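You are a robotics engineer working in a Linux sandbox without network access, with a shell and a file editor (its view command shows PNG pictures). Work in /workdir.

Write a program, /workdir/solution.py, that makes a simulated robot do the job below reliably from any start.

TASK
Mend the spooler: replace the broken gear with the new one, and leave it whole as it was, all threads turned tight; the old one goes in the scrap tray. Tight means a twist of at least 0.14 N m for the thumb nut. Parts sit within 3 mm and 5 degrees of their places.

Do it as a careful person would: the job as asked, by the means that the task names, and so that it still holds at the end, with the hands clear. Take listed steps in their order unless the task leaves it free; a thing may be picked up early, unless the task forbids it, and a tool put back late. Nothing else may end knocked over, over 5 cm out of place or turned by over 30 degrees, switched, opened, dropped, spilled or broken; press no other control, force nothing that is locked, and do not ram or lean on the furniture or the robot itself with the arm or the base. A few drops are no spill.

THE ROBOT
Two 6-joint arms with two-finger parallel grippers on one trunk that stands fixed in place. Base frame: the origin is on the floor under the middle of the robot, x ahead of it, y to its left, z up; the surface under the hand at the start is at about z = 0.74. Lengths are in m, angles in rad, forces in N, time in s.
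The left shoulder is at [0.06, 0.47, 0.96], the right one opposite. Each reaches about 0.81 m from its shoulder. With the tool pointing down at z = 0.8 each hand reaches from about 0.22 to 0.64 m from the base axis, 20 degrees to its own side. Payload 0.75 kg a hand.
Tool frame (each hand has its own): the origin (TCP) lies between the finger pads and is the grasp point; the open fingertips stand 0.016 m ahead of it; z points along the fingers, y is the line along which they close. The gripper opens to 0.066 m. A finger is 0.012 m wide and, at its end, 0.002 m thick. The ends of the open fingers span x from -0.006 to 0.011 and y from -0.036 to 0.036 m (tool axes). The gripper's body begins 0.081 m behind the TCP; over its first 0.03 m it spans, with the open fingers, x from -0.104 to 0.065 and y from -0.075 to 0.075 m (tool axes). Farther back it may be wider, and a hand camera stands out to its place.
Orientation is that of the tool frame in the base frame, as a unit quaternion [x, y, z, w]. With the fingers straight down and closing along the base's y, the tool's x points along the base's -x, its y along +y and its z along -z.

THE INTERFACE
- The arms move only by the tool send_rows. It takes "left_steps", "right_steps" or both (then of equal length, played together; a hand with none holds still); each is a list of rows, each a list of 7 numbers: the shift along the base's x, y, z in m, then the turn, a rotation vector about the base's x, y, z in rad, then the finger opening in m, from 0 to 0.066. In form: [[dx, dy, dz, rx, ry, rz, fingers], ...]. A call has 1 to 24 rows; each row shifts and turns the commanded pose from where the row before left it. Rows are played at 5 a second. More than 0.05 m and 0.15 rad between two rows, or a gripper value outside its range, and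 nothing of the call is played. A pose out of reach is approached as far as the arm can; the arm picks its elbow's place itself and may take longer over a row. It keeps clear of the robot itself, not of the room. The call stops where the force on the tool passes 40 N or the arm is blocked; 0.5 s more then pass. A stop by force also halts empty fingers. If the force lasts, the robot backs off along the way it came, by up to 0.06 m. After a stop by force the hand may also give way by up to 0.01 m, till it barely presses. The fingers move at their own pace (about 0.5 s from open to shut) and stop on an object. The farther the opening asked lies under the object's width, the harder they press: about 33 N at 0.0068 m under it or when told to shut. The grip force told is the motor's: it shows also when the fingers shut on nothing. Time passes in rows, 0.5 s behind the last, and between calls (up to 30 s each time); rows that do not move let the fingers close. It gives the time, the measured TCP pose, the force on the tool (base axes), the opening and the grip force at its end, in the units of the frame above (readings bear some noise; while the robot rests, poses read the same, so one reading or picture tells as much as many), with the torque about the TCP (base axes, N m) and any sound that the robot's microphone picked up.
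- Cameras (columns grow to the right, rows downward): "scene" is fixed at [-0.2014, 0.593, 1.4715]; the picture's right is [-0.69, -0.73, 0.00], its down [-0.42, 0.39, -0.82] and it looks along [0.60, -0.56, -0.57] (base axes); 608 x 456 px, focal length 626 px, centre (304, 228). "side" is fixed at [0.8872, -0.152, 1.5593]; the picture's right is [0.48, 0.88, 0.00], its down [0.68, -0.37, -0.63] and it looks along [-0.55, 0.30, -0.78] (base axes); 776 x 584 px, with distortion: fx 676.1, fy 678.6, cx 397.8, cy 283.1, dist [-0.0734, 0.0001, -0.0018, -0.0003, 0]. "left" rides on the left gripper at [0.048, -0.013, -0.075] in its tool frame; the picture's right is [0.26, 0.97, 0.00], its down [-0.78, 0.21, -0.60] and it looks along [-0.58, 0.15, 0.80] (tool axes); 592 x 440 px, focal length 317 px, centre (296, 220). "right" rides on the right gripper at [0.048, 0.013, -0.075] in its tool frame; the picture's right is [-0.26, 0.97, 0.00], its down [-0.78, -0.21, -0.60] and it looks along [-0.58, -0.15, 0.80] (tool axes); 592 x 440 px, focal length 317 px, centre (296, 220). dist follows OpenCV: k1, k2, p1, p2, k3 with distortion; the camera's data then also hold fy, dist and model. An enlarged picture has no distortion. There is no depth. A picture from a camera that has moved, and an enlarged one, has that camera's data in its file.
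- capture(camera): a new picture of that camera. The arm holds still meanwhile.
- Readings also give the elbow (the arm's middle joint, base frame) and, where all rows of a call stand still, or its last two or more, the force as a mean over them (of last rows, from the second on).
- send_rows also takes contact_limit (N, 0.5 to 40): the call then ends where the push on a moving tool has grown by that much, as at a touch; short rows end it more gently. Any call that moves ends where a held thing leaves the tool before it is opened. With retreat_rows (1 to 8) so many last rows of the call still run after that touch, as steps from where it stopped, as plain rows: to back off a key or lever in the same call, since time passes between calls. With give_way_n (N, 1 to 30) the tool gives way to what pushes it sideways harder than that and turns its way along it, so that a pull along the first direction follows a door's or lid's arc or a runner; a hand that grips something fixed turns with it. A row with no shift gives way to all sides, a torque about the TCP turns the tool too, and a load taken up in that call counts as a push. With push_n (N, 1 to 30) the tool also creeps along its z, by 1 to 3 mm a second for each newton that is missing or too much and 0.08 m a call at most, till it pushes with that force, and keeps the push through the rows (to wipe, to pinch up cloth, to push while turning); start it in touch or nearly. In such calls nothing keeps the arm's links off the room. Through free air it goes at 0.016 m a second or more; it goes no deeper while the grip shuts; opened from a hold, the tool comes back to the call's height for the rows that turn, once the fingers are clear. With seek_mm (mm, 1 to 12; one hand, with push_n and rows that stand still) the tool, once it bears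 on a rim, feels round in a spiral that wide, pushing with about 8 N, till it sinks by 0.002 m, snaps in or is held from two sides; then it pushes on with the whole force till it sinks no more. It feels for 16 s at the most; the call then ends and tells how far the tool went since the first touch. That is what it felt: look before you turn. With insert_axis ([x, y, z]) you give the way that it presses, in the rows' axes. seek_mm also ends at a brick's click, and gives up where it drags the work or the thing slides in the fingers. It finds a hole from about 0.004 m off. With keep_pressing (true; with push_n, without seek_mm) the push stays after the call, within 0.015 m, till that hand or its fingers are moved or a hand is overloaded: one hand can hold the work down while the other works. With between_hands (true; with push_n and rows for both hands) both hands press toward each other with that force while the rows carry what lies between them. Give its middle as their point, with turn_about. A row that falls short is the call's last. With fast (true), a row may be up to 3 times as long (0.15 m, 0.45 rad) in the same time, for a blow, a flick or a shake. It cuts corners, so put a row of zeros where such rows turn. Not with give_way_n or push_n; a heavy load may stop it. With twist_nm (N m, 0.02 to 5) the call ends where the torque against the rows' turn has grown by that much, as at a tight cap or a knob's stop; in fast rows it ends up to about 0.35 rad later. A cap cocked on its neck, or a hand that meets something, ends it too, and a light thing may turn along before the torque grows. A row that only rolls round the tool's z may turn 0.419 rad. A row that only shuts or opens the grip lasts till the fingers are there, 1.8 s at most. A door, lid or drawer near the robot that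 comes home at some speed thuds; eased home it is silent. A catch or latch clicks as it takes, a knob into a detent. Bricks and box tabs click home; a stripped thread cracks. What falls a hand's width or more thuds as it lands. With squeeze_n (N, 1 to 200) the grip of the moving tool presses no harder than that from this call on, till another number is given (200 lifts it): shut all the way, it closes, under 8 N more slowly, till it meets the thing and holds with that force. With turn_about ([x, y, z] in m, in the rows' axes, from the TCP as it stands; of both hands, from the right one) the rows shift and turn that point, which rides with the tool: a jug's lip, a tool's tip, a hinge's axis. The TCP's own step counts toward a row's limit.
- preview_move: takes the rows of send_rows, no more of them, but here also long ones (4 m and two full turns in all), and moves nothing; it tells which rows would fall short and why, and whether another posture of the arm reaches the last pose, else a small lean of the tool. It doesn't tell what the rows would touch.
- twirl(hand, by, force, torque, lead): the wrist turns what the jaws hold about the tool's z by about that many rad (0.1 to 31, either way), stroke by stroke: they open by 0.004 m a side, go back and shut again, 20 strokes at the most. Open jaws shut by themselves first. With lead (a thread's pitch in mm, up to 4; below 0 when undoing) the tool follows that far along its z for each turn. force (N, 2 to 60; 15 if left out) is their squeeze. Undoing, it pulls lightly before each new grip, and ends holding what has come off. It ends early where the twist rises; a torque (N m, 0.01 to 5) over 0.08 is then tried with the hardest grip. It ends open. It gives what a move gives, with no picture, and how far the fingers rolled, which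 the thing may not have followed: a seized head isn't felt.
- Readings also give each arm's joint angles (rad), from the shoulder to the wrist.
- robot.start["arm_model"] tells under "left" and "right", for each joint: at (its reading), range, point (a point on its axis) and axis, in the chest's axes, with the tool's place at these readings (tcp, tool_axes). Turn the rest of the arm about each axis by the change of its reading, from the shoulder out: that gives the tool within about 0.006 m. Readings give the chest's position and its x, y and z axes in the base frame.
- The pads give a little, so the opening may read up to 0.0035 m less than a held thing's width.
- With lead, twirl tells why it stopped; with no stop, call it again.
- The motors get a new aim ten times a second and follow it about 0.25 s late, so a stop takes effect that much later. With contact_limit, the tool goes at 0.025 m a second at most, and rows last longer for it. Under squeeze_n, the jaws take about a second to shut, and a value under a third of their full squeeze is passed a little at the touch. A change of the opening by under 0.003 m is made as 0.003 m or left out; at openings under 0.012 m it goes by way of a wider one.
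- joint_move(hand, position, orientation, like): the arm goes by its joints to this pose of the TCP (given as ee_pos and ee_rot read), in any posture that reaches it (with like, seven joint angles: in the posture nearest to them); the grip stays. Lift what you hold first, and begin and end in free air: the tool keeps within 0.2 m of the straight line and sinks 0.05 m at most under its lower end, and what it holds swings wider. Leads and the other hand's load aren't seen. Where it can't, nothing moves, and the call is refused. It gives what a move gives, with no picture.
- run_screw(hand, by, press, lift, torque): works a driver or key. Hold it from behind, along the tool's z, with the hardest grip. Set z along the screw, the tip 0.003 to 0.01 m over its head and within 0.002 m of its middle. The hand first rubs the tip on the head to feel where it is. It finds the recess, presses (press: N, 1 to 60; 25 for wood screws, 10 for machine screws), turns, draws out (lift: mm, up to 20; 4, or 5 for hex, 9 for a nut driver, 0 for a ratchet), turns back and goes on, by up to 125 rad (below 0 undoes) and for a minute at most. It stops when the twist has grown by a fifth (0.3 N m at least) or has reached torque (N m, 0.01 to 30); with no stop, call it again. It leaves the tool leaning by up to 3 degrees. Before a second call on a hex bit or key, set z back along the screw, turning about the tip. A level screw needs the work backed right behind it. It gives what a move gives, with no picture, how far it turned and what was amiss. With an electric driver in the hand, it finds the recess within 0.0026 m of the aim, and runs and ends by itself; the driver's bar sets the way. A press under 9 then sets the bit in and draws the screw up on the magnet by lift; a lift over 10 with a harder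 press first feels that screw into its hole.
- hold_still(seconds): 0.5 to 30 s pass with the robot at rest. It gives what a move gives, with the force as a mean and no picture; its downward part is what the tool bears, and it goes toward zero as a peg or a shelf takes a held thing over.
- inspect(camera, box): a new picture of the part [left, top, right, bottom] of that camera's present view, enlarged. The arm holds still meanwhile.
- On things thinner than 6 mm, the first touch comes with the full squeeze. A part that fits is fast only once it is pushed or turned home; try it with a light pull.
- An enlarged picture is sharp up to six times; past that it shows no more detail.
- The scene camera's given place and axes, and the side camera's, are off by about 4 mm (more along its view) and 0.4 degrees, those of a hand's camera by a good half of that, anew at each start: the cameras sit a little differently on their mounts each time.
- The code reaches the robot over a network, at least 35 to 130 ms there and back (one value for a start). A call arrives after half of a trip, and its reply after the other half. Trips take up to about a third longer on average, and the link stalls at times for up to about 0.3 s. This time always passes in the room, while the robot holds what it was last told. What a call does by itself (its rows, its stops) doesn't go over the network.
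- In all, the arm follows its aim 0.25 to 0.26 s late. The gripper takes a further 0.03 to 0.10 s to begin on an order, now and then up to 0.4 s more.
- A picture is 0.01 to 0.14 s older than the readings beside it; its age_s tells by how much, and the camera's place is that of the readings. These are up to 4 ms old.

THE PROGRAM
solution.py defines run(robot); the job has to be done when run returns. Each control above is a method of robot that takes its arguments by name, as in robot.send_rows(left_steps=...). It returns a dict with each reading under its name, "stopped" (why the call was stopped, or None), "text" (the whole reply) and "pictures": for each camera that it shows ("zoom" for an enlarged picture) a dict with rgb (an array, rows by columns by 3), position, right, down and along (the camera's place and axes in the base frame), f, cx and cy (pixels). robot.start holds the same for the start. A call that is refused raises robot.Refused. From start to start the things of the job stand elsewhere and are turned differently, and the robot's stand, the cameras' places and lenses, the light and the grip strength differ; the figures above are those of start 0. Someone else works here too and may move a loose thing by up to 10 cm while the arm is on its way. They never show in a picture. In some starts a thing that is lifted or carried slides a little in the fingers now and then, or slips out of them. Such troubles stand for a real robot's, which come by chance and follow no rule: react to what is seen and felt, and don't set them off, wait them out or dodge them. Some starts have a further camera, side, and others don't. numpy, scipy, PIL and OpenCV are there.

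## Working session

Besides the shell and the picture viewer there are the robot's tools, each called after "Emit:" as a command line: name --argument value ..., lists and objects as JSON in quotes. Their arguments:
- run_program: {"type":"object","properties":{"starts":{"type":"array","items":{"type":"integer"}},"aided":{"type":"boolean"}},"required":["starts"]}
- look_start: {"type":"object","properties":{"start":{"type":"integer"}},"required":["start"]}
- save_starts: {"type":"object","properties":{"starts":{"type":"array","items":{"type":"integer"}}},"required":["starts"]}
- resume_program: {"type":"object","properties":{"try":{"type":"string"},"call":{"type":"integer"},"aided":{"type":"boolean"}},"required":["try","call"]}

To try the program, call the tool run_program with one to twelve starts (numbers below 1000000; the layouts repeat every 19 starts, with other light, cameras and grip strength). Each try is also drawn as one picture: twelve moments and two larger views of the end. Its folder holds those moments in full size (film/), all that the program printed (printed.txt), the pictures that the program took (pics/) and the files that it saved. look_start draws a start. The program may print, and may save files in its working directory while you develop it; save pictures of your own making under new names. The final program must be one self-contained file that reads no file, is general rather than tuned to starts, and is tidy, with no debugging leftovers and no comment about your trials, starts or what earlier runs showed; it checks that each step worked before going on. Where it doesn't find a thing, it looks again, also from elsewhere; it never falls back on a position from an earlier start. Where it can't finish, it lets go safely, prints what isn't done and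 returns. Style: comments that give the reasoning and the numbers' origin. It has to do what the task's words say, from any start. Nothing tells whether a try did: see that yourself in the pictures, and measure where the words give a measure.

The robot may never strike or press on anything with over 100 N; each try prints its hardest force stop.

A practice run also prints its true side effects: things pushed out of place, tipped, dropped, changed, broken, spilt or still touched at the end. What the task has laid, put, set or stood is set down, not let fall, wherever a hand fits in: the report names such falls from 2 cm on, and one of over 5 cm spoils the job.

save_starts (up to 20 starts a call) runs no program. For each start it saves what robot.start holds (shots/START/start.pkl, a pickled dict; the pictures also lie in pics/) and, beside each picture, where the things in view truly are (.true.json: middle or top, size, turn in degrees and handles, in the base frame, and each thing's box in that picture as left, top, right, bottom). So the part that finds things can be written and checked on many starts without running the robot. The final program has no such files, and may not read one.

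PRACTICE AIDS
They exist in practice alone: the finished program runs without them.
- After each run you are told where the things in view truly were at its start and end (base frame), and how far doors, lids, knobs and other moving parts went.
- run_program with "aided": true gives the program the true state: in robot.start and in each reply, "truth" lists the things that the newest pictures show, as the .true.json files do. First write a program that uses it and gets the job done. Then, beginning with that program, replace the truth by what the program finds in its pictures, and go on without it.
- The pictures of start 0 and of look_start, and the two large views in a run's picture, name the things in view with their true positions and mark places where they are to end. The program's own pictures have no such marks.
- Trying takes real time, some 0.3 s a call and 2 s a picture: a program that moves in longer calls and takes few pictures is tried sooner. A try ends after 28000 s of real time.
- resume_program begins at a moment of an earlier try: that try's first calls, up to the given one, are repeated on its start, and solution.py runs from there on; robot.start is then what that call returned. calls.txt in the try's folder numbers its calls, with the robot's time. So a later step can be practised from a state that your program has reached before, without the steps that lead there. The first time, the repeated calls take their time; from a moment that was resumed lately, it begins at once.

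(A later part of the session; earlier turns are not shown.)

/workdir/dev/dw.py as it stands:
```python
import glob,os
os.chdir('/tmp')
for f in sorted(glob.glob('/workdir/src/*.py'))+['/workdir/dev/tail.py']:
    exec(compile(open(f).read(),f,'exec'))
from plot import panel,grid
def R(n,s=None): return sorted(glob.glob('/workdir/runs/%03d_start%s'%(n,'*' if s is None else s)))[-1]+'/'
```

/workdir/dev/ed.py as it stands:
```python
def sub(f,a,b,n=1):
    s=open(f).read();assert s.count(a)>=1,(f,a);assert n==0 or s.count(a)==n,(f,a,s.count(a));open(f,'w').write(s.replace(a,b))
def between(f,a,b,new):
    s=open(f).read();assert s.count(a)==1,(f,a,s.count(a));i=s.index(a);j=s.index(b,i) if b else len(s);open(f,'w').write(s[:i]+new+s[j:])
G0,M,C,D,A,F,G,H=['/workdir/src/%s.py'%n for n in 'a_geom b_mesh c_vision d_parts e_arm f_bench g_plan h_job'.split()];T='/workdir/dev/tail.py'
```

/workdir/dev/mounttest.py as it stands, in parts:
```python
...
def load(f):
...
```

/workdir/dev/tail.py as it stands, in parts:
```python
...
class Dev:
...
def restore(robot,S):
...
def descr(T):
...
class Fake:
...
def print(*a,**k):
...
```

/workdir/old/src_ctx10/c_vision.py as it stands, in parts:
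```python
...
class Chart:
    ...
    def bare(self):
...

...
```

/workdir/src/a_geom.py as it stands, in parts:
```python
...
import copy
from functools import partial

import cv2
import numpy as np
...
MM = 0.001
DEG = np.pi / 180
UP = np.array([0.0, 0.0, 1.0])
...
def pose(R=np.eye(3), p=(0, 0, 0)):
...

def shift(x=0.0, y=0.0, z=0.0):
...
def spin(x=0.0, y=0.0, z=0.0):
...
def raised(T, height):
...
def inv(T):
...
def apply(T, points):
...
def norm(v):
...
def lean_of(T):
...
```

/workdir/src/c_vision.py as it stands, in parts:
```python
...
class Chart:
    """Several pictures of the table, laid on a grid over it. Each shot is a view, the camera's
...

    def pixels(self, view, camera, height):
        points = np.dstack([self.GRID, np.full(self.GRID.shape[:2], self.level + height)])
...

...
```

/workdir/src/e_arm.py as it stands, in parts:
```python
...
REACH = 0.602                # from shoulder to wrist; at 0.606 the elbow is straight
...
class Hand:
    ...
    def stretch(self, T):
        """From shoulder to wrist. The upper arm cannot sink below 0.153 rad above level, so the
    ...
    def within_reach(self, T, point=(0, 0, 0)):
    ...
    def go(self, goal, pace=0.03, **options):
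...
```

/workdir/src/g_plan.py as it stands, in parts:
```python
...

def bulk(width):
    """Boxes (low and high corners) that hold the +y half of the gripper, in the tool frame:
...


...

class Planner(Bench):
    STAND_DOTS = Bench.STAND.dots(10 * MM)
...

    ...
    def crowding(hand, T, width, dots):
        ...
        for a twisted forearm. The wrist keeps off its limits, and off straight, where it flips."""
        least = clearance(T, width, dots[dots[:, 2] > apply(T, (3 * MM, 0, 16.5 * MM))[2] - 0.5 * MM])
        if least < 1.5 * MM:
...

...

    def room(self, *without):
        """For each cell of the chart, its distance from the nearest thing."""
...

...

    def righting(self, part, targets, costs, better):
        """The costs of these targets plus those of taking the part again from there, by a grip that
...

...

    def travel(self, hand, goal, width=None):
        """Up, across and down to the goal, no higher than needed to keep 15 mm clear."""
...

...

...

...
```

```bash
cd /workdir && cat > /tmp/e.py <<'E'
from ed import *
between(G,'''    def room(self, *without):''','''    def righting(''','''    def room(self, *without, above=-1.0):
        """For each cell of the chart, its distance from the nearest thing that reaches above this height."""
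        free = np.ones(Chart.GRID.shape[:2], np.uint8)
        for thing in self.placed(self.leaflet, *without):
            dots = apply(self.place(thing), thing.dots)
            free[Chart.cells(dots[dots[:, 2] > above])] = 0
        return distances(free)

    def remoteness(self, *points):
        """A cost for places on the table that one and the same hand has to reach."""
        return np.min([sum((np.maximum(norm(p - hand.shoulder + 0.22 * UP) - 0.5, 0) / 0.05) ** 2 for p in points)
                       for hand in self.hands], 0) + np.maximum(0.28 - points[0][..., 0], 0) / 0.02

    def parking(self, part, rest, onward):
        """Poses on bare table for a part, and their costs. It is bound for the point onward."""
        rooms = distances(self.bare), self.room(part)
        spots = np.dstack([Chart.GRID, np.full(self.bare.shape, self.B[2, 3])])[::4, ::4]
        base = self.remoteness(spots, onward) + 2 * norm(spots - onward)
        # The gripper widens upward at about 45 degrees, and what topples needs its own length.
        berth = 30 * MM + 0.9 * part.mesh.high[2]
        targets, costs = [], []
        for turn in np.arange(-135, 181, 45) * DEG:
            lying, kernel = spin(z=turn) @ rest, np.zeros((61, 61), np.uint8)
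            outline = apply(pose(self.B[:3, :3]) @ lying, part.dots)[:, :2]
            kernel[tuple(np.rint(outline / Chart.CELL).astype(int).T + 30)] = 1
            edge, near = (cv2.erode(room, kernel)[::4, ::4] for room in rooms)
            good = (edge > 15 * MM) & (near > 20 * MM)
            crowded = 6 * np.maximum(1 - near / berth, 0) ** 2 + 4 * np.maximum(1 - edge / (berth + 0.02), 0) ** 2
            targets += [shift(x, y) @ lying for x, y, _ in apply(inv(self.B), spots[good])]
            costs += list((base + crowded)[good] + 0.3 * abs(turn))
        best = np.argsort(costs)[:2000]
        return np.reshape(targets, (-1, 4, 4))[best], np.array(costs)[best]

''')
sub(G,'''    def travel(self, hand, goal, width=None):''','''    def slides(self, part):
        """Straight slides that bring a part to a freer or nearer place, the best first. Each is the
        point behind the part where a push starts, just over what it lies on, and the way to go."""
        body = apply(self.place(part), part.dots)
        low, middle = body[:, 2].min(), body.mean(0)
        blocked = (self.room(part, above=low + 4 * MM) == 0) | (self.top == 0)
        room = np.minimum(self.room(part), distances(self.bare) + 10 * MM)

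        def cost(way):
            return 10 * np.maximum(1 - room[Chart.cells(body + way)] / 0.06, 0).mean() + self.remoteness(middle + way)

        found = []
        for heading in np.arange(0, 360, 10) * DEG:
            R = spin(z=heading)[:3, :3]
            along, aside, _ = ((body - middle) @ R).T
            rear = along[abs(aside) < abs(aside).min() + 8 * MM].min()
            point = np.r_[middle[:2] + (rear - 10 * MM) * R[:2, 0], low + 2 * MM]
            for length in np.arange(10, 151, 10) * MM:
                way = length * R[:, 0]
                if blocked[Chart.cells(body + way)].mean() > blocked[Chart.cells(body)].mean() + 0.08:
                    break
                if length > 25 * MM and cost(way) < cost(0) - 0.5:
                    found.append((cost(way) + length / 0.04, point, way))
        return [slide[1:] for slide in sorted(found, key=lambda slide: slide[0])]

    def push_plan(self, part):
        """A hand, the tool poses at which it begins and ends a push, and the part's way; or None."""
        others, everything = self.obstacles(part), self.obstacles()

        def tips_at(hand, point, attitude):
            T = hand.within_reach(shift(*point) @ attitude @ shift(*-FINGERTIP), FINGERTIP)
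            return raised(T, point[2] - undersides(T, PUSHING).min())

        for point, way in self.slides(part):
            for hand, turn, lean, tilt in product(self.hands, (0, 180), (0, 20), (0, 15, -15)):
                attitude = spin(z=np.arctan2(way[1], way[0])) @ spin(tilt * DEG, -lean * DEG) @ facing(0 * UP, turn * DEG)
                if max(hand.stretch(shift(*p) @ attitude) for p in (point, point + way)) > REACH + 0.12:
                    continue
                path = [tips_at(hand, point + way * k / 3, attitude) for k in range(4)]
                if all(hand.stretch(T) <= REACH and self.crowding(hand, T, PUSHING, others if k else everything) < np.inf
                       for k, T in enumerate(path)):
                    return hand, path[0], path[-1], way

    def travel(self, hand, goal, width=None):''')
sub(G,'''apply(T, (3 * MM, 0, 16.5 * MM))[2]''','''apply(T, FINGERTIP)[2]''')
sub(G,'''def bulk(width):''','''FINGERTIP = np.array([3, 0, 16.5]) * MM    # the middle between the two, in the tool frame
PUSHING = 6 * MM                           # an opening in which a round thing nestles as it is pushed


def bulk(width):''')
sub(G,'''class Planner(Bench):''','''def distances(free):
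    """For each cell of the chart, how far the nearest one is that is not free."""
    return cv2.distanceTransform(np.uint8(free), cv2.DIST_L2, 5) * Chart.CELL


class Planner(Bench):''')
sub(C,'''    def pixels(self, view, camera, height):''','''    @classmethod
    def cells(cls, points):
        """The index of the cells under these points."""
        cells = np.rint((points[:, :2] - cls.GRID[0, 0]) / cls.CELL).astype(int)
        return tuple(np.clip(cells, 0, np.subtract(cls.GRID.shape[:2], 1)).T)

    def pixels(self, view, camera, height):''')
sub(G0,'''from functools import partial
''','''from functools import partial
from itertools import product
''')
E
dev/py /tmp/e.py; sed -n '/^def shift/,/^def inv/p' src/a_geom.py; cat > dev/wedge.py <<'E'
from dw import *
import sys,collections
from scipy.spatial import cKDTree
log=lambda *a:None
rng=np.random.default_rng(int(sys.argv[1]));N=int(sys.argv[2])
dirs=sorted(glob.glob('/workdir/runs/05[48]_start*')+glob.glob('/workdir/runs/060_start*'))
res=collections.defaultdict(collections.Counter)
def grabbable(b,p):
    tg=np.array([p.seat@spin(z=t*DEG) for t in (range(0,360,30) if p.period<1 else [0])])
    return b.plan(p,tg,np.zeros(len(tg))) or b.relay(p,apply(b.B,p.seat[:3,3]))
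for it in range(N):
    k,name=[(5,'new'),(6,'cover'),(7,'nut'),(8,'crank'),(9,'cone')][it%5];d=rng.choice(dirs)
    if not os.path.exists(d+'/mark%d.pkl'%k): continue
    b=restore(Dev(Fake([])),pickle.load(open(d+'/mark%d.pkl'%k,'rb')));p=getattr(b,name);obs=b.obstacles(p)
    while True:
        rest=p.rests[rng.integers(len(p.rests))] if name!='cone' else p.rests[2]
        onplate=name=='nut' and rng.random()<.5
        T=shift(*(p.seat[:2,3]+rng.normal(0,.05,2)),.01315*onplate)@spin(z=rng.uniform(0,6.3))@rest
        body=apply(b.B@T,p.dots);o=obs[(obs[:,2]>body[:,2].min()+.002)&(obs[:,2]<body[:,2].max()+.03)]
        if onplate and not(abs(T[0,3])<.045 and -.085<T[1,3]<.115): continue
        if cKDTree(o[:,:2]).query(body[:,:2])[0].min()>.0025 and b.top[Chart.cells(body)].all(): break
    p.T,p.slack=T,FREE if onplate else LYING;out=[];t0=time.process_time()
    for n in range(4):
        if grabbable(b,p): out.append('ok');break
        c=b.push_plan(p)
        if not c: out.append('NONE(%d)'%len(b.slides(p)));break
        out.append('%s %s way %s'%(c[0].side[0],descr(c[1]),np.round(c[3][:2]*1e3)))
        p.T=inv(b.B)@shift(*c[3])@b.place(p)
        if onplate and not(abs(p.T[0,3])<.048 and -.088<p.T[1,3]<.119): p.T=raised(p.T,-.01315);onplate=False;p.slack=LYING
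    res[name][(len(out)-1,out[-1][:4] if out[-1][0] in 'oN' else 'more')]+=1
    if out!=['ok']: print(d[-11:],name,np.round(apply(T,p.middle)*1e3),'tilt %.0f'%(lean_of(T)/DEG),out,'%.0fs'%(time.process_time()-t0),flush=True)
for k,v in res.items(): print(k,dict(v))
E
(timeout 550 dev/py dev/wedge.py 0 100 > /tmp/w0.txt 2>&1 &) ; timeout 550 dev/py dev/wedge.py 1 100 > /tmp/w1.txt 2>&1; sleep 20; cat /tmp/w0.txt /tmp/w1.txt | cut -c1-220
```

```text
def shift(x=0.0, y=0.0, z=0.0):
    return pose(p=(x, y, z))


def spin(x=0.0, y=0.0, z=0.0):
    return pose(rot([x, y, z]))


def raised(T, height):
    return shift(z=height) @ T


def inv(T):
[0] plan new right [518 -26 756] hd 44 lean 18 s0.587 c5 -> [419 -35 773] hd 90 lean 18 s0.525 c19 0.0s
[0] plan nut right [503 -48 755] hd 147 lean 0 s0.620 c10 -> [418 -34 791] hd 75 lean 0 s0.569 c15 0.1s
[0] plan cone NONE 0.0s
[0] plan cone NONE 0.0s
[0] plan cone NONE 0.1s
[0] plan cone right [327 -88 768] hd 63 lean 0 s0.473 c20 -> [ 324 -304  768] hd 135 lean 0 s0.319 c64 0.0s
[0] plan new right [408 -70 756] hd 34 lean 6 s0.518 c27 -> [520 -90 771] hd 74 lean 6 s0.585 c10 0.1s
[0] plan cover NONE 0.1s
[0] plan cover NONE 0.3s
[0] plan cover NONE 0.1s
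[0] plan cover left [391 201 755] hd 87 lean 24 s0.396 c2 -> [465 449 754] hd 1 lean 24 s0.498 c17 0.3s
054_start51 cover [-75.  42.   3.] tilt 0 ['l [407  -3 758] hd -82 lean 21 way [-5. 30.]', 'ok'] 3s
[0] plan nut NONE 0.0s
[0] plan nut NONE 0.0s
[0] plan nut NONE 0.0s
[0] plan nut NONE 0.0s
[0] plan nut NONE 0.1s
[0] plan nut NONE 0.0s
[0] plan nut NONE 0.0s
[0] plan nut NONE 0.0s
[0] plan nut NONE 0.1s
[0] plan nut right [ 482 -177  759] hd 15 lean 15 s0.474 c12 -> [ 516 -368  760] hd 45 lean 15 s0.432 c24 0.1s
054_start40 nut [ 65. -17.   7.] tilt 180 ['r [479 -37 760] hd -88 lean 13 way [  -0. -120.]', 'ok'] 7s
[0] plan crank NONE 0.0s
[0] plan crank NONE 0.0s
[0] plan crank NONE 0.0s
[0] plan crank NONE 0.0s
[0] plan crank left [464  91 768] hd -41 lean 51 s0.483 c4 -> [342 -88 768] hd -147 lean 51 s0.543 c60 0.0s
[0] plan new left [443 -78 759] hd -69 lean 30 s0.584 c8 -> [470  69 775] hd -90 lean 30 s0.517 c12 0.1s
[0] plan cover NONE 0.0s
[0] plan cover right [493 -81 756] hd 52 lean 6 s0.570 c51 -> [347 -73 756] hd 46 lean 6 s0.478 c71 0.1s
[0] plan nut NONE 0.0s
[0] plan nut right [368 -29 768] hd 172 lean 43 s0.510 c6 -> [ 324 -200  755] hd -90 lean 47 s0.520 c12 0.0s
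[0] plan crank NONE 0.0s
[0] plan crank NONE 0.0s
[0] plan crank left [325 107 759] hd -37 lean 2 s0.459 c57 -> [348 115 759] hd 46 lean 2 s0.472 c33 0.0s
[0] plan cone NONE 0.0s
[0] plan cone NONE 0.1s
[0] plan cone right [297   7 768] hd 27 lean 24 s0.480 c24 -> [ 292 -246  788] hd 90 lean 41 s0.436 c42 0.1s
[0] plan new right [ 376 -232  755] hd 81 lean 0 s0.404 c14 -> [374 -85 771] hd 90 lean 0 s0.503 c15 0.0s
[0] plan cover right [ 441 -103  757] hd 15 lean 6 s0.554 c5 -> [373 -26 787] hd -90 lean 6 s0.530 c17 0.1s
[0] plan nut NONE 0.0s
[0] plan nut NONE 0.0s
[0] plan nut NONE 0.0s
[0] plan nut NONE 0.0s
[0] plan nut NONE 0.0s
[0] plan nut NONE 0.0s
[0] plan nut right [ 354 -134  757] hd 113 lean 43 s0.543 c10 -> [ 292 -184  756] hd -90 lean 47 s0.517 c33 0.0s
054_start43 nut [-40. -10.  24.] tilt 90 ['r [383  29 771] hd 83 lean 20 way [ -26. -148.]', 'ok'] 5s
[0] plan crank NONE 0.0s
[0] plan crank NONE 0.0s
[0] plan crank NONE 0.0s
[0] plan crank NONE 0.0s
[0] plan crank left [401 220 771] hd -29 lean 0 s0.428 c12 -> [356 208 771] hd -45 lean 0 s0.401 c43 0.0s
[0] plan cone NONE 0.0s
[0] plan cone NONE 0.0s
[0] plan cone right [ 419 -220  765] hd 109 lean 32 s0.433 c33 -> [ 324 -230  812] hd 90 lean 33 s0.442 c1000 0.0s
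[0] plan new right [390  -5 757] hd 16 lean 12 s0.547 c14 -> [477 -34 773] hd 75 lean 12 s0.573 c10 0.0s
[0] plan cover NONE 0.1s
[0] plan cover NONE 0.3s
[0] plan cover NONE 0.1s
[0] plan cover NONE 0.3s
054_start49 cover [-150.  -22.    3.] tilt 0 ['l [208 -63 758] hd 80 lean 15 way [10. 59.]', 'NONE(66)'] 12s
[0] plan nut NONE 0.0s
[0] plan nut NONE 0.0s
[0] plan nut NONE 0.0s
[0] plan nut NONE 0.0s
[0] plan nut NONE 0.0s
[0] plan nut NONE 0.0s
[0] plan nut right [ 407 -186  756] hd 121 lean 43 s0.510 c12 -> [ 372 -232  756] hd -90 lean 47 s0.521 c29 0.0s
054_start48 nut [-42. -33.  24.] tilt 90 ['r [435 -39 771] hd 81 lean 23 way [ -23. -128.]', 'ok'] 2s
[0] plan crank NONE 0.0s
[0] plan crank right [430 -65 774] hd -21 lean 45 s0.472 c34 -> [ 404 -216  774] hd 127 lean 45 s0.527 c11 0.2s
[0] plan cone NONE 0.0s
[0] plan cone NONE 0.0s
[0] plan cone right [416 -46 770] hd 49 lean 24 s0.481 c77 -> [324 118 790] hd -89 lean 41 s0.539 c81 0.0s
[0] plan cover right [ 287 -116  755] hd 104 lean 0 s0.429 c3 -> [373 -71 784] hd 90 lean 0 s0.513 c22 0.0s
[0] plan nut NONE 0.0s
[0] plan nut NONE 0.0s
[0] plan nut NONE 0.0s
[0] plan nut NONE 0.0s
[0] plan nut NONE 0.0s
[0] plan nut left [344 180 757] hd 83 lean 44 s0.363 c2 -> [423  16 793] hd -60 lean 0 s0.586 c14 0.0s
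058_start64 nut [-71. 107.  10.] tilt 44 ['l [355  99 759] hd 100 lean 20 way [-9. 49.]', 'ok'] 3s
[0] plan cone NONE 0.0s
[0] plan cone NONE 0.0s
[0] plan cone right [ 558 -251  763] hd 64 lean 32 s0.481 c46 -> [ 420 -342  811] hd 89 lean 33 s0.437 c1000 0.0s
[0] plan new right [ 502 -130  755] hd 102 lean 6 s0.558 c9 -> [418 -33 771] hd 75 lean 6 s0.553 c10 0.1s
[0] plan cover right [505 -64 755] hd 80 lean 12 s0.579 c2 -> [419 -20 785] hd 90 lean 12 s0.549 c22 0.0s
[0] plan nut NONE 0.0s
[0] plan nut NONE 0.0s
[0] plan nut NONE 0.0s
[0] plan nut left [471  41 776] hd 5 lean 23 s0.556 c2 -> [535 317 763] hd -45 lean 23 s0.441 c40 0.0s
[0] plan crank NONE 0.0s
[0] plan crank NONE 0.0s
[0] plan crank left [332 212 759] hd 107 lean 2 s0.379 c9 -> [344 111 759] hd -134 lean 2 s0.473 c33 0.0s
[0] plan new right [ 382 -123  757] hd 52 lean 12 s0.441 c25 -> [477 -34 773] hd 75 lean 12 s0.573 c10 0.1s
[0] plan cover right [ 563 -240  754] hd 10 lean 6 s0.582 c2 -> [520 -83 784] hd -91 lean 6 s0.593 c22 0.0s
[0] plan nut NONE 0.0s
[0] plan nut NONE 0.1s
[0] plan nut NONE 0.0s
[0] plan nut NONE 0.0s
[0] plan nut NONE 0.0s
060_start85 nut [ 39. -10.  20.] tilt 0 ['NONE(64)'] 8s
[0] plan crank NONE 0.0s
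[0] plan crank NONE 0.0s
[0] plan crank NONE 0.0s
[0] plan crank right [360  -5 765] hd -140 lean 51 s0.448 c63 -> [ 548 -380  759] hd -92 lean 48 s0.567 c18 0.0s
[0] plan cone NONE 0.0s
[0] plan cone NONE 0.1s
[0] plan cone right [379  -3 764] hd 13 lean 32 s0.507 c68 -> [ 565 -374  811] hd 91 lean 33 s0.549 c62 0.1s
[0] plan new right [367 -94 758] hd 43 lean 12 s0.453 c26 -> [478 -34 774] hd 75 lean 12 s0.574 c10 0.1s
[0] plan cover right [380  13 756] hd 102 lean 12 s0.560 c5 -> [477 -21 786] hd 90 lean 12 s0.588 c22 0.0s
[0] plan nut left [283 178 758] hd -55 lean 0 s0.374 c11 -> [375 116 794] hd -60 lean 0 s0.477 c14 0.0s
[0] plan cone NONE 0.0s
[0] plan cone NONE 0.1s
[0] plan cone left [296  54 765] hd -0 lean 32 s0.448 c14 -> [565 346 811] hd 91 lean 33 s0.509 c104 0.1s
[0] plan new right [397  31 756] hd -170 lean 12 s0.585 c11 -> [475 -40 772] hd -105 lean 12 s0.568 c10 0.1s
[0] plan cover NONE 0.1s
[0] plan cover NONE 0.3s
[0] plan cover right [385  35 756] hd 89 lean 12 s0.574 c5 -> [477 -21 786] hd 90 lean 12 s0.588 c22 0.0s
60_start105 cover [-78.  -5.   3.] tilt 0 ['l [ 410 -141  760] hd -84 lean 40 way [-14.  79.]', 'ok'] 15s
[0] plan nut right [464 -81 771] hd -174 lean 44 s0.612 c11 -> [418 -39 795] hd 75 lean 0 s0.564 c15 0.0s
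[0] plan crank NONE 0.0s
[0] plan crank NONE 0.0s
[0] plan crank NONE 0.0s
[0] plan crank NONE 0.0s
[0] plan crank left [414  78 769] hd -66 lean 0 s0.535 c2 -> [340 304 769] hd 90 lean 0 s0.332 c68 0.0s
[0] plan cone NONE 0.0s
[0] plan cone NONE 0.1s
[0] plan cone NONE 0.1s
[0] plan cone right [276 -26 769] hd -9 lean 0 s0.500 c35 -> [ 356 -350  769] hd 90 lean 0 s0.326 c70 0.1s
[0] plan new right [ 433 -133  755] hd 20 lean 6 s0.531 c11 -> [513 -86 771] hd -104 lean 6 s0.584 c11 0.1s
[0] plan cover left [382  -2 757] hd -76 lean 12 s0.541 c9 -> [477  29 787] hd -90 lean 12 s0.582 c15 0.0s
[0] plan nut right [ 436 -132  755] hd -21 lean 44 s0.484 c14 -> [519 -92 792] hd 59 lean 0 s0.599 c12 0.0s
[0] plan crank NONE 0.0s
[0] plan crank right [ 416 -107  771] hd 155 lean 45 s0.439 c50 -> [ 367 -351  771] hd 39 lean 45 s0.463 c91 0.2s
[0] plan cone NONE 0.0s
[0] plan cone NONE 0.0s
[0] plan cone right [416 -65 766] hd 84 lean 32 s0.469 c86 -> [308 102 813] hd -89 lean 33 s0.531 c62 0.0s
[0] plan new left [565  46 760] hd -36 lean 24 s0.589 c5 -> [473  70 776] hd -90 lean 24 s0.528 c13 0.0s
[0] plan cover right [511 -63 754] hd -82 lean 6 s0.605 c6 -> [418 -16 784] hd 90 lean 6 s0.600 c23 0.0s
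[0] plan nut NONE 0.0s
[0] plan nut left [560 115 765] hd -26 lean 22 s0.548 c3 -> [516 328 760] hd 91 lean 22 s0.470 c18 0.0s
[0] plan crank NONE 0.0s
[0] plan crank NONE 0.0s
[0] plan crank NONE 0.0s
[0] plan crank NONE 0.0s
[0] plan crank right [298 -30 768] hd 101 lean 0 s0.507 c3 -> [ 314 -304  769] hd -0 lean 0 s0.311 c9 0.0s
[0] plan cone NONE 0.0s
[0] plan cone NONE 0.0s
[0] plan cone right [ 430 -181  764] hd 119 lean 32 s0.477 c34 -> [ 425 -299  811] hd 45 lean 33 s0.512 c103 0.0s
[0] plan new left [297 -58 757] hd -58 lean 12 s0.546 c32 -> [423  15 773] hd -90 lean 12 s0.556 c15 0.1s
[0] plan cover NONE 0.1s
[0] plan cover NONE 0.3s
[0] plan cover NONE 0.1s
[0] plan cover NONE 0.3s
[0] plan cover NONE 0.1s
[0] plan cover NONE 0.3s
060_start93 cover [-150.   45.    3.] tilt 0 ['l [213  56 759] hd 80 lean 15 way [ 5. 30.]', 'l [217 299 759] hd 100 lean 15 way [  5. -30.]', 'NONE(22)'] 10s
[0] plan nut left [282 145 758] hd -35 lean 0 s0.402 c13 -> [370  60 794] hd -61 lean 0 s0.519 c14 0.0s
[0] plan crank NONE 0.0s
[0] plan crank NONE 0.0s
[0] plan crank NONE 0.0s
[0] plan crank NONE 0.0s
[0] plan crank NONE 0.0s
060_start98 crank [94. 26. 10.] tilt 90 ['NONE(57)'] 5s
[0] plan cone NONE 0.0s
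[0] plan cone NONE 0.0s
[0] plan cone NONE 0.0s
[0] plan cone right [299 -80 768] hd 41 lean 0 s0.464 c49 -> [ 324 -304  768] hd 135 lean 0 s0.319 c64 0.0s
[0] plan new right [435 -32 756] hd 11 lean 12 s0.554 c15 -> [515 -82 772] hd 76 lean 12 s0.571 c10 0.0s
[0] plan nut NONE 0.0s
[0] plan nut NONE 0.0s
[0] plan nut left [340 222 762] hd 109 lean 0 s0.381 c23 -> [500 451 759] hd -90 lean 46 s0.483 c41 0.1s
[0] plan crank NONE 0.0s
[0] plan crank NONE 0.0s
[0] plan crank NONE 0.0s
[0] plan crank NONE 0.0s
[0] plan crank left [431   6 768] hd -152 lean 0 s0.601 c12 -> [344 -28 769] hd 46 lean 0 s0.579 c84 0.0s
[0] plan cone NONE 0.0s
[0] plan cone NONE 0.0s
[0] plan cone NONE 0.0s
[0] plan cone right [ 247 -204  768] hd 37 lean 12 s0.372 c15 -> [ 356 -348  768] hd 90 lean 12 s0.346 c67 0.0s
[0] plan new right [515 -84 756] hd 28 lean 12 s0.566 c14 -> [419 -34 772] hd 75 lean 12 s0.534 c10 0.0s
[0] plan cover left [373  47 756] hd -106 lean 0 s0.534 c7 -> [470  77 786] hd -90 lean 0 s0.572 c22 0.0s
[0] plan nut NONE 0.0s
[0] plan nut NONE 0.1s
[0] plan nut NONE 0.1s
[0] plan nut right [422 -32 752] hd -172 lean 39 s0.505 c29 -> [ 355 -191  759] hd -46 lean 51 s0.463 c33 0.1s
[0] plan crank NONE 0.0s
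[0] plan crank left [340 169 758] hd 38 lean 48 s0.446 c17 -> [301 429 772] hd -7 lean 45 s0.394 c13 0.1s
[0] plan cone NONE 0.0s
[0] plan cone NONE 0.0s
[0] plan cone right [371 -76 764] hd 12 lean 32 s0.439 c83 -> [ 420 -342  811] hd 89 lean 33 s0.438 c1000 0.0s
[0] plan nut left [504  88 770] hd -178 lean 0 s0.592 c2 -> [470 117 793] hd -59 lean 0 s0.545 c14 0.0s
[0] plan crank NONE 0.0s
[0] plan crank NONE 0.0s
[0] plan crank NONE 0.0s
[0] plan crank NONE 0.0s
[0] plan crank right [412   3 768] hd -51 lean 0 s0.596 c32 -> [372 -80 768] hd 91 lean 0 s0.506 c60 0.0s
[0] plan cone NONE 0.0s
[0] plan cone NONE 0.0s
[0] plan cone right [ 413 -170  769] hd 12 lean 24 s0.403 c13 -> [ 292 -246  789] hd 90 lean 41 s0.436 c42 0.0s
[0] plan new right [546 -58 755] hd -177 lean 24 s0.586 c5 -> [477 -42 771] hd -90 lean 24 s0.551 c17 0.1s
[0] plan cover NONE 0.2s
[0] plan cover NONE 0.3s
[0] plan cover NONE 0.2s
[0] plan cover NONE 0.3s
[0] plan cover left [296 -91 756] hd 91 lean 12 s0.579 c32 -> [370  68 787] hd -91 lean 12 s0.546 c22 0.0s
054_start44 cover [-69. -41.   3.] tilt 0 ['l [322 -80 759] hd 101 lean 15 way [-5. 30.]', 'l [296 152 757] hd -90 lean 0 way [  -0. -150.]', 'ok'] 5s
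[0] plan nut NONE 0.0s
[0] plan nut NONE 0.0s
[0] plan nut NONE 0.0s
[0] plan nut NONE 0.0s
[0] plan nut NONE 0.0s
058_start67 nut [ 33. -49.  24.] tilt 90 ['NONE(89)'] 11s
[0] plan crank NONE 0.0s
[0] plan crank NONE 0.0s
[0] plan crank NONE 0.0s
[0] plan crank left [360 109 758] hd -55 lean 2 s0.476 c20 -> [308 131 759] hd -89 lean 2 s0.423 c55 0.0s
[0] plan new left [285 -34 758] hd -10 lean 6 s0.549 c22 -> [373  13 774] hd -90 lean 6 s0.543 c16 0.1s
[0] plan cover left [332  55 757] hd -53 lean 6 s0.483 c44 -> [470  78 787] hd -90 lean 6 s0.557 c22 0.0s
[0] plan nut right [ 562 -137  769] hd 170 lean 0 s0.608 c6 -> [519 -92 792] hd 59 lean 0 s0.599 c12 0.0s
[0] plan crank NONE 0.0s
[0] plan crank NONE 0.0s
[0] plan crank left [330  -5 760] hd -137 lean 2 s0.561 c10 -> [312 245 760] hd 45 lean 2 s0.338 c39 0.0s
[0] plan cone NONE 0.0s
[0] plan cone NONE 0.0s
[0] plan cone right [ 434 -167  764] hd 74 lean 32 s0.412 c30 -> [ 324 -230  811] hd 90 lean 33 s0.442 c1000 0.0s
[0] plan new right [404 -51 756] hd 38 lean 6 s0.530 c29 -> [520 -90 771] hd 74 lean 6 s0.585 c10 0.1s
[0] plan cover left [383  58 756] hd -80 lean 0 s0.531 c3 -> [469  60 786] hd 91 lean 0 s0.583 c22 0.1s
[0] plan nut NONE 0.0s
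[0] plan nut left [485  10 761] hd 7 lean 22 s0.595 c3 -> [516 318 761] hd 90 lean 22 s0.519 c13 0.1s
[0] plan crank NONE 0.0s
[0] plan crank NONE 0.0s
[0] plan crank left [340 260 760] hd -106 lean 2 s0.350 c6 -> [404 454 760] hd -91 lean 2 s0.344 c27 0.1s
[0] plan cone NONE 0.0s
[0] plan cone NONE 0.0s
[0] plan cone NONE 0.0s
[0] plan cone NONE 0.0s
[0] plan cone NONE 0.0s
[0] plan cone NONE 0.0s
[0] plan cone NONE 0.0s
[0] plan cone NONE 0.0s
058_start70 cone [112.  17.  23.] tilt 102 ['l [585 148 759] hd -100 lean 25 way [ -21. -118.]', 'NONE(137)'] 29s
[0] plan cover NONE 0.1s
[0] plan cover NONE 0.1s
[0] plan cover right [ 523 -317  754] hd -92 lean 24 s0.478 c8 -> [477 -79 784] hd -90 lean 24 s0.526 c17 0.0s
054_start48 cover [ 71. -92.   3.] tilt 0 ['r [560 -20 759] hd 82 lean 27 way [ -23. -128.]', 'ok'] 1s
[0] plan nut left [316  13 771] hd -50 lean 44 s0.584 c14 -> [370  60 794] hd -61 lean 0 s0.519 c14 0.0s
[0] plan crank NONE 0.0s
[0] plan crank NONE 0.0s
[0] plan crank NONE 0.0s
[0] plan crank left [319 101 758] hd 15 lean 2 s0.451 c34 -> [485 390 759] hd -90 lean 2 s0.447 c12 0.0s
[0] plan cone NONE 0.0s
[0] plan cone NONE 0.0s
[0] plan cone right [ 419 -131  770] hd 175 lean 24 s0.560 c17 -> [ 324 -214  789] hd 90 lean 41 s0.479 c1000 0.0s
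new {(0, 'ok'): 17}
nut {(0, 'ok'): 14, (1, 'ok'): 4, (0, 'NONE'): 2}
cone {(0, 'ok'): 16, (1, 'NONE'): 1}
cover {(1, 'ok'): 3, (0, 'ok'): 11, (1, 'NONE'): 1, (2, 'NONE'): 1, (2, 'ok'): 1}
crank {(0, 'ok'): 16, (0, 'NONE'): 1}
[0] plan new right [282 -96 755] hd 10 lean 0 s0.444 c23 -> [373 -85 771] hd 90 lean 0 s0.503 c15 0.1s
[0] plan cover left [469 248 755] hd -143 lean 6 s0.483 c7 -> [467 130 785] hd -89 lean 6 s0.522 c15 0.1s
[0] plan nut NONE 0.0s
[0] plan nut NONE 0.0s
[0] plan nut NONE 0.0s
[0] plan nut NONE 0.0s
[0] plan nut NONE 0.1s
054_start47 nut [ 39. -35.  20.] tilt 180 ['NONE(75)'] 8s
[0] plan crank NONE 0.0s
[0] plan crank NONE 0.0s
[0] plan crank right [507 -75 760] hd 38 lean 12 s0.563 c8 -> [ 532 -281  760] hd 89 lean 12 s0.510 c109 0.0s
[0] plan cone NONE 0.0s
[0] plan cone NONE 0.0s
[0] plan cone NONE 0.0s
[0] plan cone left [283 143 770] hd -49 lean 12 s0.361 c15 -> [289 253 770] hd -135 lean 12 s0.326 c33 0.1s
[0] plan new right [431 -60 757] hd 6 lean 12 s0.532 c25 -> [520 -92 772] hd 74 lean 12 s0.568 c10 0.1s
[0] plan cover right [335 -94 755] hd 49 lean 12 s0.516 c11 -> [477 -26 785] hd -90 lean 12 s0.584 c22 0.0s
[0] plan nut NONE 0.0s
[0] plan nut NONE 0.2s
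[0] plan nut NONE 0.1s
[0] plan nut NONE 0.1s
[0] plan nut NONE 0.1s
060_start74 nut [109. -71.   7.] tilt 0 ['NONE(193)'] 25s
[0] plan crank NONE 0.0s
[0] plan crank NONE 0.0s
[0] plan crank NONE 0.0s
[0] plan crank NONE 0.0s
[0] plan crank left [351  40 769] hd -105 lean 0 s0.525 c4 -> [408 396 770] hd -45 lean 0 s0.362 c37 0.0s
[0] plan cone NONE 0.0s
[0] plan cone NONE 0.1s
[0] plan cone left [313  75 771] hd -9 lean 24 s0.427 c38 -> [325 272 791] hd 46 lean 41 s0.382 c51 0.1s
[0] plan new left [455  70 756] hd 171 lean 6 s0.554 c19 -> [367  60 772] hd -105 lean 6 s0.532 c11 0.0s
[0] plan cover left [280 -36 756] hd -102 lean 0 s0.560 c8 -> [370  77 786] hd 89 lean 0 s0.506 c22 0.0s
[0] plan nut NONE 0.0s
[0] plan nut NONE 0.1s
[0] plan nut NONE 0.1s
[0] plan nut NONE 0.1s
[0] plan nut NONE 0.1s
[0] plan nut NONE 0.0s
[0] plan nut NONE 0.1s
[0] plan nut NONE 0.1s
[0] plan nut NONE 0.1s
[0] plan nut right [ 446 -197  756] hd 28 lean 15 s0.533 c18 -> [ 330 -352  756] hd 0 lean 15 s0.353 c20 0.1s
058_start67 nut [-37. -25.  20.] tilt 180 ['r [436 -36 773] hd -90 lean 25 way [  -0. -140.]', 'ok'] 8s
[0] plan crank left [340 105 764] hd 13 lean 13 s0.462 c22 -> [424  66 798] hd -100 lean 6 s0.561 c16 0.0s
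[0] plan cone NONE 0.0s
[0] plan cone NONE 0.0s
[0] plan cone right [390 -95 770] hd 77 lean 24 s0.438 c44 -> [ 388 -214  789] hd 90 lean 41 s0.519 c40 0.0s
[0] plan new left [377   3 759] hd -47 lean 6 s0.551 c9 -> [473  66 775] hd -90 lean 6 s0.568 c16 0.1s
[0] plan cover NONE 0.1s
[0] plan cover NONE 0.2s
[0] plan cover right [ 444 -194  757] hd -84 lean 24 s0.530 c6 -> [514 -21 786] hd 91 lean 24 s0.592 c15 0.1s
60_start104 cover [-75. -39.   3.] tilt 0 ['l [438 -16 757] hd -90 lean 6 way [ -0. -30.]', 'ok'] 1s
[0] plan nut NONE 0.0s
[0] plan nut NONE 0.0s
[0] plan nut left [458  88 761] hd -157 lean 3 s0.554 c7 -> [436 255 761] hd 90 lean 3 s0.436 c33 0.0s
[0] plan cone NONE 0.0s
[0] plan cone NONE 0.1s
[0] plan cone NONE 0.1s
[0] plan cone right [248   4 769] hd 8 lean 0 s0.515 c10 -> [ 324 -222  769] hd 90 lean 0 s0.368 c1000 0.1s
[0] plan new left [400 -27 758] hd 2 lean 12 s0.589 c13 -> [469  67 774] hd -74 lean 12 s0.544 c7 0.1s
[0] plan cover left [395  94 755] hd 93 lean 6 s0.496 c5 -> [476  34 785] hd 90 lean 6 s0.593 c15 0.1s
[0] plan nut right [ 418 -134  756] hd 29 lean 0 s0.500 c25 -> [520 -93 792] hd 59 lean 0 s0.599 c12 0.0s
[0] plan crank NONE 0.0s
[0] plan crank NONE 0.0s
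[0] plan crank left [573  77 757] hd -21 lean 24 s0.583 c10 -> [385  17 757] hd -136 lean 24 s0.556 c30 0.0s
[0] plan cone NONE 0.0s
[0] plan cone NONE 0.0s
[0] plan cone NONE 0.0s
[0] plan cone right [ 417 -216  769] hd 58 lean 0 s0.446 c63 -> [ 420 -334  769] hd 89 lean 0 s0.391 c1000 0.0s
[0] plan new right [551 -64 755] hd -177 lean 24 s0.586 c11 -> [477 -42 771] hd -90 lean 24 s0.551 c17 0.0s
[0] plan cover left [334 -20 755] hd -85 lean 6 s0.551 c2 -> [419  28 785] hd -90 lean 6 s0.558 c15 0.1s
[0] plan nut NONE 0.0s
[0] plan nut NONE 0.0s
[0] plan nut NONE 0.0s
[0] plan nut NONE 0.0s
[0] plan nut NONE 0.0s
060_start93 nut [ 30. -22.  24.] tilt 90 ['NONE(97)'] 11s
[0] plan crank NONE 0.0s
[0] plan crank right [358 -63 752] hd 114 lean 42 s0.600 c55 -> [ 572 -352  773] hd -37 lean 51 s0.530 c14 0.1s
[0] plan cone NONE 0.0s
[0] plan cone NONE 0.1s
[0] plan cone NONE 0.1s
[0] plan cone left [259  -4 770] hd 158 lean 0 s0.520 c25 -> [276 284 770] hd -90 lean 0 s0.291 c27 0.1s
[0] plan new right [ 416 -162  756] hd 44 lean 6 s0.458 c15 -> [520 -90 771] hd 74 lean 6 s0.585 c10 0.1s
[0] plan cover right [ 394 -112  755] hd 96 lean 6 s0.511 c2 -> [477 -25 785] hd -90 lean 6 s0.599 c22 0.0s
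[0] plan nut right [ 406 -100  757] hd 7 lean 0 s0.514 c13 -> [477 -35 793] hd 75 lean 0 s0.607 c15 0.0s
[0] plan crank NONE 0.0s
[0] plan crank NONE 0.0s
[0] plan crank left [346 -23 762] hd -23 lean 2 s0.572 c52 -> [331 241 762] hd 0 lean 2 s0.357 c66 0.0s
[0] plan cone NONE 0.0s
[0] plan cone NONE 0.0s
[0] plan cone right [376   6 770] hd 88 lean 24 s0.512 c39 -> [324 118 790] hd -89 lean 41 s0.539 c81 0.0s
[0] plan new right [500 -65 756] hd -0 lean 12 s0.578 c19 -> [419 -34 772] hd 90 lean 12 s0.540 c18 0.0s
[0] plan cover right [ 413 -101  755] hd 109 lean 18 s0.552 c6 -> [514 -50 784] hd -89 lean 18 s0.585 c18 0.1s
[0] plan nut NONE 0.0s
[0] plan nut NONE 0.0s
[0] plan nut NONE 0.0s
[0] plan nut NONE 0.0s
[0] plan nut NONE 0.0s
[0] plan nut NONE 0.0s
[0] plan nut right [359 -72 761] hd 110 lean 51 s0.461 c69 -> [260 133 755] hd -89 lean 39 s0.537 c10 0.2s
060_start93 nut [-40. -70.  24.] tilt 90 ['r [328  62 774] hd -78 lean 23 way [  19. -108.]', 'ok'] 3s
[0] plan crank NONE 0.0s
[0] plan crank NONE 0.0s
[0] plan crank NONE 0.0s
[0] plan crank NONE 0.0s
[0] plan crank NONE 0.0s
060_start98 crank [95. 45. 10.] tilt 90 ['NONE(77)'] 6s
[0] plan cone NONE 0.0s
[0] plan cone NONE 0.0s
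[0] plan cone right [ 383 -177  764] hd -15 lean 32 s0.403 c65 -> [ 565 -374  811] hd 91 lean 33 s0.549 c62 0.0s
[0] plan new left [266  39 757] hd -50 lean 0 s0.486 c10 -> [368  61 772] hd -90 lean 0 s0.518 c17 0.1s
[0] plan cover NONE 0.2s
[0] plan cover NONE 0.3s
[0] plan cover left [385 169 757] hd -90 lean 6 s0.437 c2 -> [470 134 787] hd 91 lean 6 s0.548 c22 0.0s
060_start72 cover [-74.  77.   3.] tilt 0 ['l [427 272 761] hd -110 lean 25 way [-10. -28.]', 'ok'] 1s
[0] plan nut NONE 0.0s
[0] plan nut NONE 0.0s
[0] plan nut NONE 0.0s
[0] plan nut NONE 0.0s
[0] plan nut right [ 562 -135  769] hd -5 lean 15 s0.572 c6 -> [ 484 -417  757] hd 89 lean 15 s0.433 c32 0.1s
[0] plan crank NONE 0.0s
[0] plan crank NONE 0.0s
[0] plan crank NONE 0.0s
[0] plan crank right [521 -63 757] hd -15 lean 12 s0.595 c12 -> [287 -80 758] hd -45 lean 12 s0.466 c22 0.0s
[0] plan cone NONE 0.0s
[0] plan cone NONE 0.0s
[0] plan cone right [ 497 -201  764] hd 98 lean 32 s0.493 c106 -> [ 340 -247  811] hd 90 lean 33 s0.439 c1000 0.0s
[0] plan new right [ 460 -208  756] hd 46 lean 6 s0.466 c13 -> [520 -90 771] hd 74 lean 6 s0.585 c10 0.1s
[0] plan cover NONE 0.0s
[0] plan cover NONE 0.2s
[0] plan cover right [ 427 -124  756] hd -94 lean 12 s0.545 c2 -> [514 -68 786] hd 91 lean 12 s0.585 c22 0.0s
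058_start66 cover [-79.   4.   3.] tilt 0 ['l [449  24 757] hd -100 lean 15 way [ -9. -49.]', 'ok'] 0s
[0] plan nut left [316 155 770] hd -73 lean 44 s0.397 c9 -> [368  64 793] hd -60 lean 0 s0.514 c14 0.0s
[0] plan cone NONE 0.0s
[0] plan cone NONE 0.0s
[0] plan cone right [ 384 -238  764] hd 69 lean 40 s0.319 c92 -> [ 549 -375  812] hd 91 lean 25 s0.524 c73 0.1s
[0] plan new left [425 198 756] hd -65 lean 6 s0.482 c16 -> [423  20 772] hd 90 lean 6 s0.568 c13 0.1s
[0] plan cover right [417 -90 755] hd 46 lean 12 s0.572 c9 -> [368  72 785] hd -90 lean 12 s0.593 c22 0.0s
[0] plan nut NONE 0.0s
[0] plan nut NONE 0.1s
[0] plan nut NONE 0.1s
[0] plan nut NONE 0.1s
[0] plan nut NONE 0.1s
060_start98 nut [ 32. -48.  20.] tilt 0 ['NONE(82)'] 7s
[0] plan crank NONE 0.1s
[0] plan crank left [379 287 773] hd 59 lean 45 s0.350 c6 -> [269 269 772] hd -7 lean 45 s0.394 c10 0.2s
[0] plan cone NONE 0.0s
[0] plan cone NONE 0.0s
[0] plan cone NONE 0.1s
[0] plan cone right [303 -74 769] hd 54 lean 0 s0.471 c48 -> [ 324 -222  769] hd 90 lean 0 s0.368 c1000 0.0s
[0] plan new right [ 460 -223  755] hd 20 lean 6 s0.499 c18 -> [514 -86 770] hd -104 lean 6 s0.584 c11 0.2s
[0] plan cover NONE 0.0s
[0] plan cover right [526 -36 755] hd -157 lean 18 s0.589 c18 -> [341 -79 755] hd -134 lean 18 s0.431 c53 0.1s
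[0] plan nut NONE 0.0s
[0] plan nut NONE 0.0s
[0] plan nut NONE 0.0s
[0] plan nut NONE 0.0s
[0] plan nut NONE 0.0s
[0] plan nut NONE 0.0s
[0] plan nut left [384 110 761] hd 81 lean 22 s0.451 c9 -> [292 -94 761] hd -90 lean 22 s0.551 c25 0.0s
060_start86 nut [-67.  60.  10.] tilt 44 ['l [414   0 758] hd -72 lean 19 way [-27.  75.]', 'ok'] 5s
[0] plan crank NONE 0.0s
[0] plan crank NONE 0.0s
[0] plan crank NONE 0.0s
[0] plan crank NONE 0.0s
[0] plan crank NONE 0.0s
054_start45 crank [ 18. 154.  13.] tilt 148 ['NONE(74)'] 7s
[0] plan cone NONE 0.0s
[0] plan cone NONE 0.0s
[0] plan cone right [480 -39 766] hd 56 lean 24 s0.531 c41 -> [324 134 812] hd -89 lean 41 s0.549 c113 0.0s
[0] plan new right [ 444 -154  756] hd 20 lean 6 s0.486 c12 -> [520 -91 772] hd 74 lean 6 s0.586 c10 0.1s
[0] plan cover left [352   0 757] hd -30 lean 0 s0.561 c3 -> [470 129 787] hd -89 lean 0 s0.537 c22 0.0s
[0] plan nut NONE 0.0s
[0] plan nut NONE 0.0s
[0] plan nut NONE 0.0s
[0] plan nut NONE 0.0s
[0] plan nut NONE 0.0s
[0] plan nut NONE 0.0s
[0] plan nut NONE 0.0s
[0] plan nut right [ 366 -129  760] hd 45 lean 23 s0.547 c13 -> [308 -99 762] hd -90 lean 23 s0.523 c28 0.0s
058_start64 nut [-39. -12.  24.] tilt 90 ['r [384  30 771] hd 83 lean 20 way [ -24. -138.]', 'ok'] 6s
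[0] plan crank left [409  -6 764] hd -24 lean 36 s0.500 c2 -> [477  24 800] hd -80 lean 18 s0.564 c16 0.1s
[0] plan cone NONE 0.0s
[0] plan cone NONE 0.0s
[0] plan cone right [ 413 -196  764] hd 132 lean 32 s0.479 c43 -> [ 425 -299  811] hd 45 lean 33 s0.512 c103 0.0s
[0] plan new right [439 -34 756] hd 3 lean 12 s0.559 c16 -> [515 -82 772] hd 91 lean 12 s0.579 c18 0.1s
[0] plan cover right [386 -56 755] hd 104 lean 6 s0.549 c5 -> [477 -75 785] hd -90 lean 6 s0.565 c17 0.0s
[0] plan nut NONE 0.0s
[0] plan nut NONE 0.0s
[0] plan nut NONE 0.0s
[0] plan nut NONE 0.0s
[0] plan nut NONE 0.1s
058_start67 nut [ 42. -13.  20.] tilt 180 ['NONE(99)'] 13s
[0] plan crank NONE 0.0s
[0] plan crank NONE 0.0s
[0] plan crank NONE 0.0s
[0] plan crank left [245 195 759] hd 45 lean 12 s0.326 c3 -> [436 340 760] hd -90 lean 12 s0.427 c12 0.1s
[0] plan cone NONE 0.0s
[0] plan cone NONE 0.1s
[0] plan cone right [285 -67 770] hd 5 lean 24 s0.429 c12 -> [ 340 -230  789] hd 90 lean 41 s0.476 c1000 0.1s
[0] plan cover right [290   4 754] hd 99 lean 0 s0.536 c2 -> [374 -71 784] hd 90 lean 0 s0.513 c22 0.0s
[0] plan nut NONE 0.0s
[0] plan nut NONE 0.0s
[0] plan nut NONE 0.0s
[0] plan nut NONE 0.0s
[0] plan nut right [553 -55 758] hd 32 lean 15 s0.602 c2 -> [ 517 -320  758] hd -180 lean 15 s0.539 c28 0.0s
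[0] plan crank NONE 0.0s
[0] plan crank NONE 0.0s
[0] plan crank NONE 0.0s
[0] plan crank NONE 0.0s
[0] plan crank right [298  29 768] hd 38 lean 0 s0.559 c16 -> [ 314 -288  769] hd -0 lean 0 s0.319 c15 0.0s
[0] plan cone NONE 0.0s
[0] plan cone NONE 0.1s
[0] plan cone NONE 0.1s
[0] plan cone right [246 -49 771] hd 30 lean 0 s0.465 c8 -> [ 404 -238  771] hd 90 lean 0 s0.419 c91 0.1s
[0] plan new left [386  86 757] hd -7 lean 6 s0.496 c19 -> [470  64 774] hd -90 lean 6 s0.568 c16 0.1s
[0] plan cover NONE 0.2s
[0] plan cover NONE 0.3s
[0] plan cover left [336 -48 756] hd -89 lean 6 s0.576 c3 -> [423  29 786] hd -90 lean 6 s0.560 c22 0.0s
054_start45 cover [-71.  31.   3.] tilt 0 ['l [366 150 758] hd -100 lean 15 way [-16. -89.]', 'ok'] 1s
[0] plan nut NONE 0.0s
[0] plan nut NONE 0.0s
[0] plan nut NONE 0.0s
[0] plan nut NONE 0.0s
[0] plan nut NONE 0.0s
060_start85 nut [76. 32.  7.] tilt 180 ['NONE(71)'] 7s
[0] plan crank NONE 0.0s
[0] plan crank NONE 0.0s
[0] plan crank left [289 152 758] hd 31 lean 2 s0.392 c10 -> [320 432 758] hd 0 lean 2 s0.270 c81 0.0s
[0] plan new left [292 109 757] hd -4 lean 0 s0.438 c13 -> [368  61 772] hd -90 lean 0 s0.518 c17 0.0s
[0] plan cover left [284   9 756] hd -56 lean 6 s0.500 c24 -> [423  29 786] hd -90 lean 6 s0.560 c22 0.0s
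[0] plan nut NONE 0.0s
[0] plan nut NONE 0.1s
[0] plan nut NONE 0.1s
[0] plan nut NONE 0.1s
[0] plan nut NONE 0.1s
[0] plan nut NONE 0.0s
[0] plan nut NONE 0.1s
[0] plan nut NONE 0.1s
[0] plan nut NONE 0.1s
[0] plan nut left [402 214 756] hd -28 lean 15 s0.487 c16 -> [360  69 757] hd 46 lean 15 s0.505 c11 0.1s
054_start51 nut [-62. 101.   7.] tilt 180 ['l [405 144 760] hd 100 lean 25 way [-9. 49.]', 'ok'] 8s
[0] plan crank NONE 0.0s
[0] plan crank right [312 -31 756] hd -48 lean 48 s0.592 c5 -> [362 -52 771] hd -172 lean 45 s0.513 c9 0.1s
[0] plan cone NONE 0.0s
[0] plan cone NONE 0.0s
[0] plan cone NONE 0.0s
[0] plan cone left [257 152 771] hd -35 lean 0 s0.380 c13 -> [484 463 772] hd 45 lean 0 s0.429 c21 0.0s
[0] plan new left [291  61 757] hd -10 lean 0 s0.478 c10 -> [368  61 772] hd -90 lean 0 s0.518 c17 0.0s
[0] plan cover left [401  -8 757] hd 97 lean 6 s0.577 c20 -> [470 178 787] hd -89 lean 6 s0.520 c15 0.1s
[0] plan nut NONE 0.0s
[0] plan nut NONE 0.1s
[0] plan nut NONE 0.1s
[0] plan nut NONE 0.1s
[0] plan nut left [299  35 758] hd 16 lean 15 s0.496 c4 -> [260 143 758] hd 90 lean 15 s0.437 c10 0.2s
[0] plan crank NONE 0.0s
[0] plan crank NONE 0.0s
[0] plan crank NONE 0.0s
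[0] plan crank NONE 0.0s
[0] plan crank NONE 0.0s
060_start86 crank [188. -21.  13.] tilt 148 ['NONE(217)'] 5s
[0] plan cone NONE 0.0s
[0] plan cone NONE 0.0s
[0] plan cone right [ 419 -209  764] hd 91 lean 32 s0.406 c74 -> [ 425 -299  811] hd 45 lean 33 s0.512 c108 0.0s
[0] plan new right [441 -92 756] hd -6 lean 6 s0.532 c16 -> [520 -91 772] hd 74 lean 6 s0.586 c10 0.1s
[0] plan cover right [ 365 -171  756] hd 109 lean 12 s0.420 c15 -> [477 -20 786] hd 90 lean 12 s0.588 c22 0.0s
[0] plan nut NONE 0.0s
[0] plan nut NONE 0.0s
[0] plan nut right [343 -72 762] hd 110 lean 0 s0.496 c2 -> [ 436 -301  759] hd -90 lean 46 s0.514 c44 0.1s
[0] plan crank NONE 0.0s
[0] plan crank NONE 0.0s
[0] plan crank NONE 0.0s
[0] plan crank left [370  74 762] hd -22 lean 2 s0.506 c25 -> [372 303 762] hd 90 lean 2 s0.354 c39 0.0s
[0] plan cone NONE 0.0s
[0] plan cone NONE 0.0s
[0] plan cone NONE 0.0s
[0] plan cone right [ 364 -112  764] hd 66 lean 0 s0.477 c79 -> [293  -7 764] hd 91 lean 0 s0.525 c43 0.0s
[0] plan new left [289 -60 757] hd -60 lean 12 s0.545 c25 -> [424  11 773] hd -90 lean 12 s0.560 c15 0.1s
[0] plan cover right [333 -76 756] hd 11 lean 6 s0.473 c11 -> [368  29 786] hd 90 lean 6 s0.574 c17 0.0s
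[0] plan nut NONE 0.0s
[0] plan nut NONE 0.0s
[0] plan nut NONE 0.0s
[0] plan nut NONE 0.0s
[0] plan nut NONE 0.0s
058_start75 nut [39. -7. 24.] tilt 90 ['NONE(119)'] 15s
[0] plan crank left [369 102 763] hd 77 lean 30 s0.551 c27 -> [477  23 799] hd -80 lean 12 s0.581 c16 0.0s
[0] plan cone NONE 0.0s
[0] plan cone NONE 0.0s
[0] plan cone right [ 404 -244  765] hd 99 lean 32 s0.392 c61 -> [ 324 -230  812] hd 90 lean 33 s0.442 c1000 0.0s
new {(0, 'ok'): 19}
cover {(0, 'ok'): 16, (1, 'ok'): 4}
nut {(0, 'NONE'): 7, (1, 'ok'): 5, (0, 'ok'): 8}
crank {(0, 'ok'): 15, (0, 'NONE'): 3}
cone {(0, 'ok'): 19}
```

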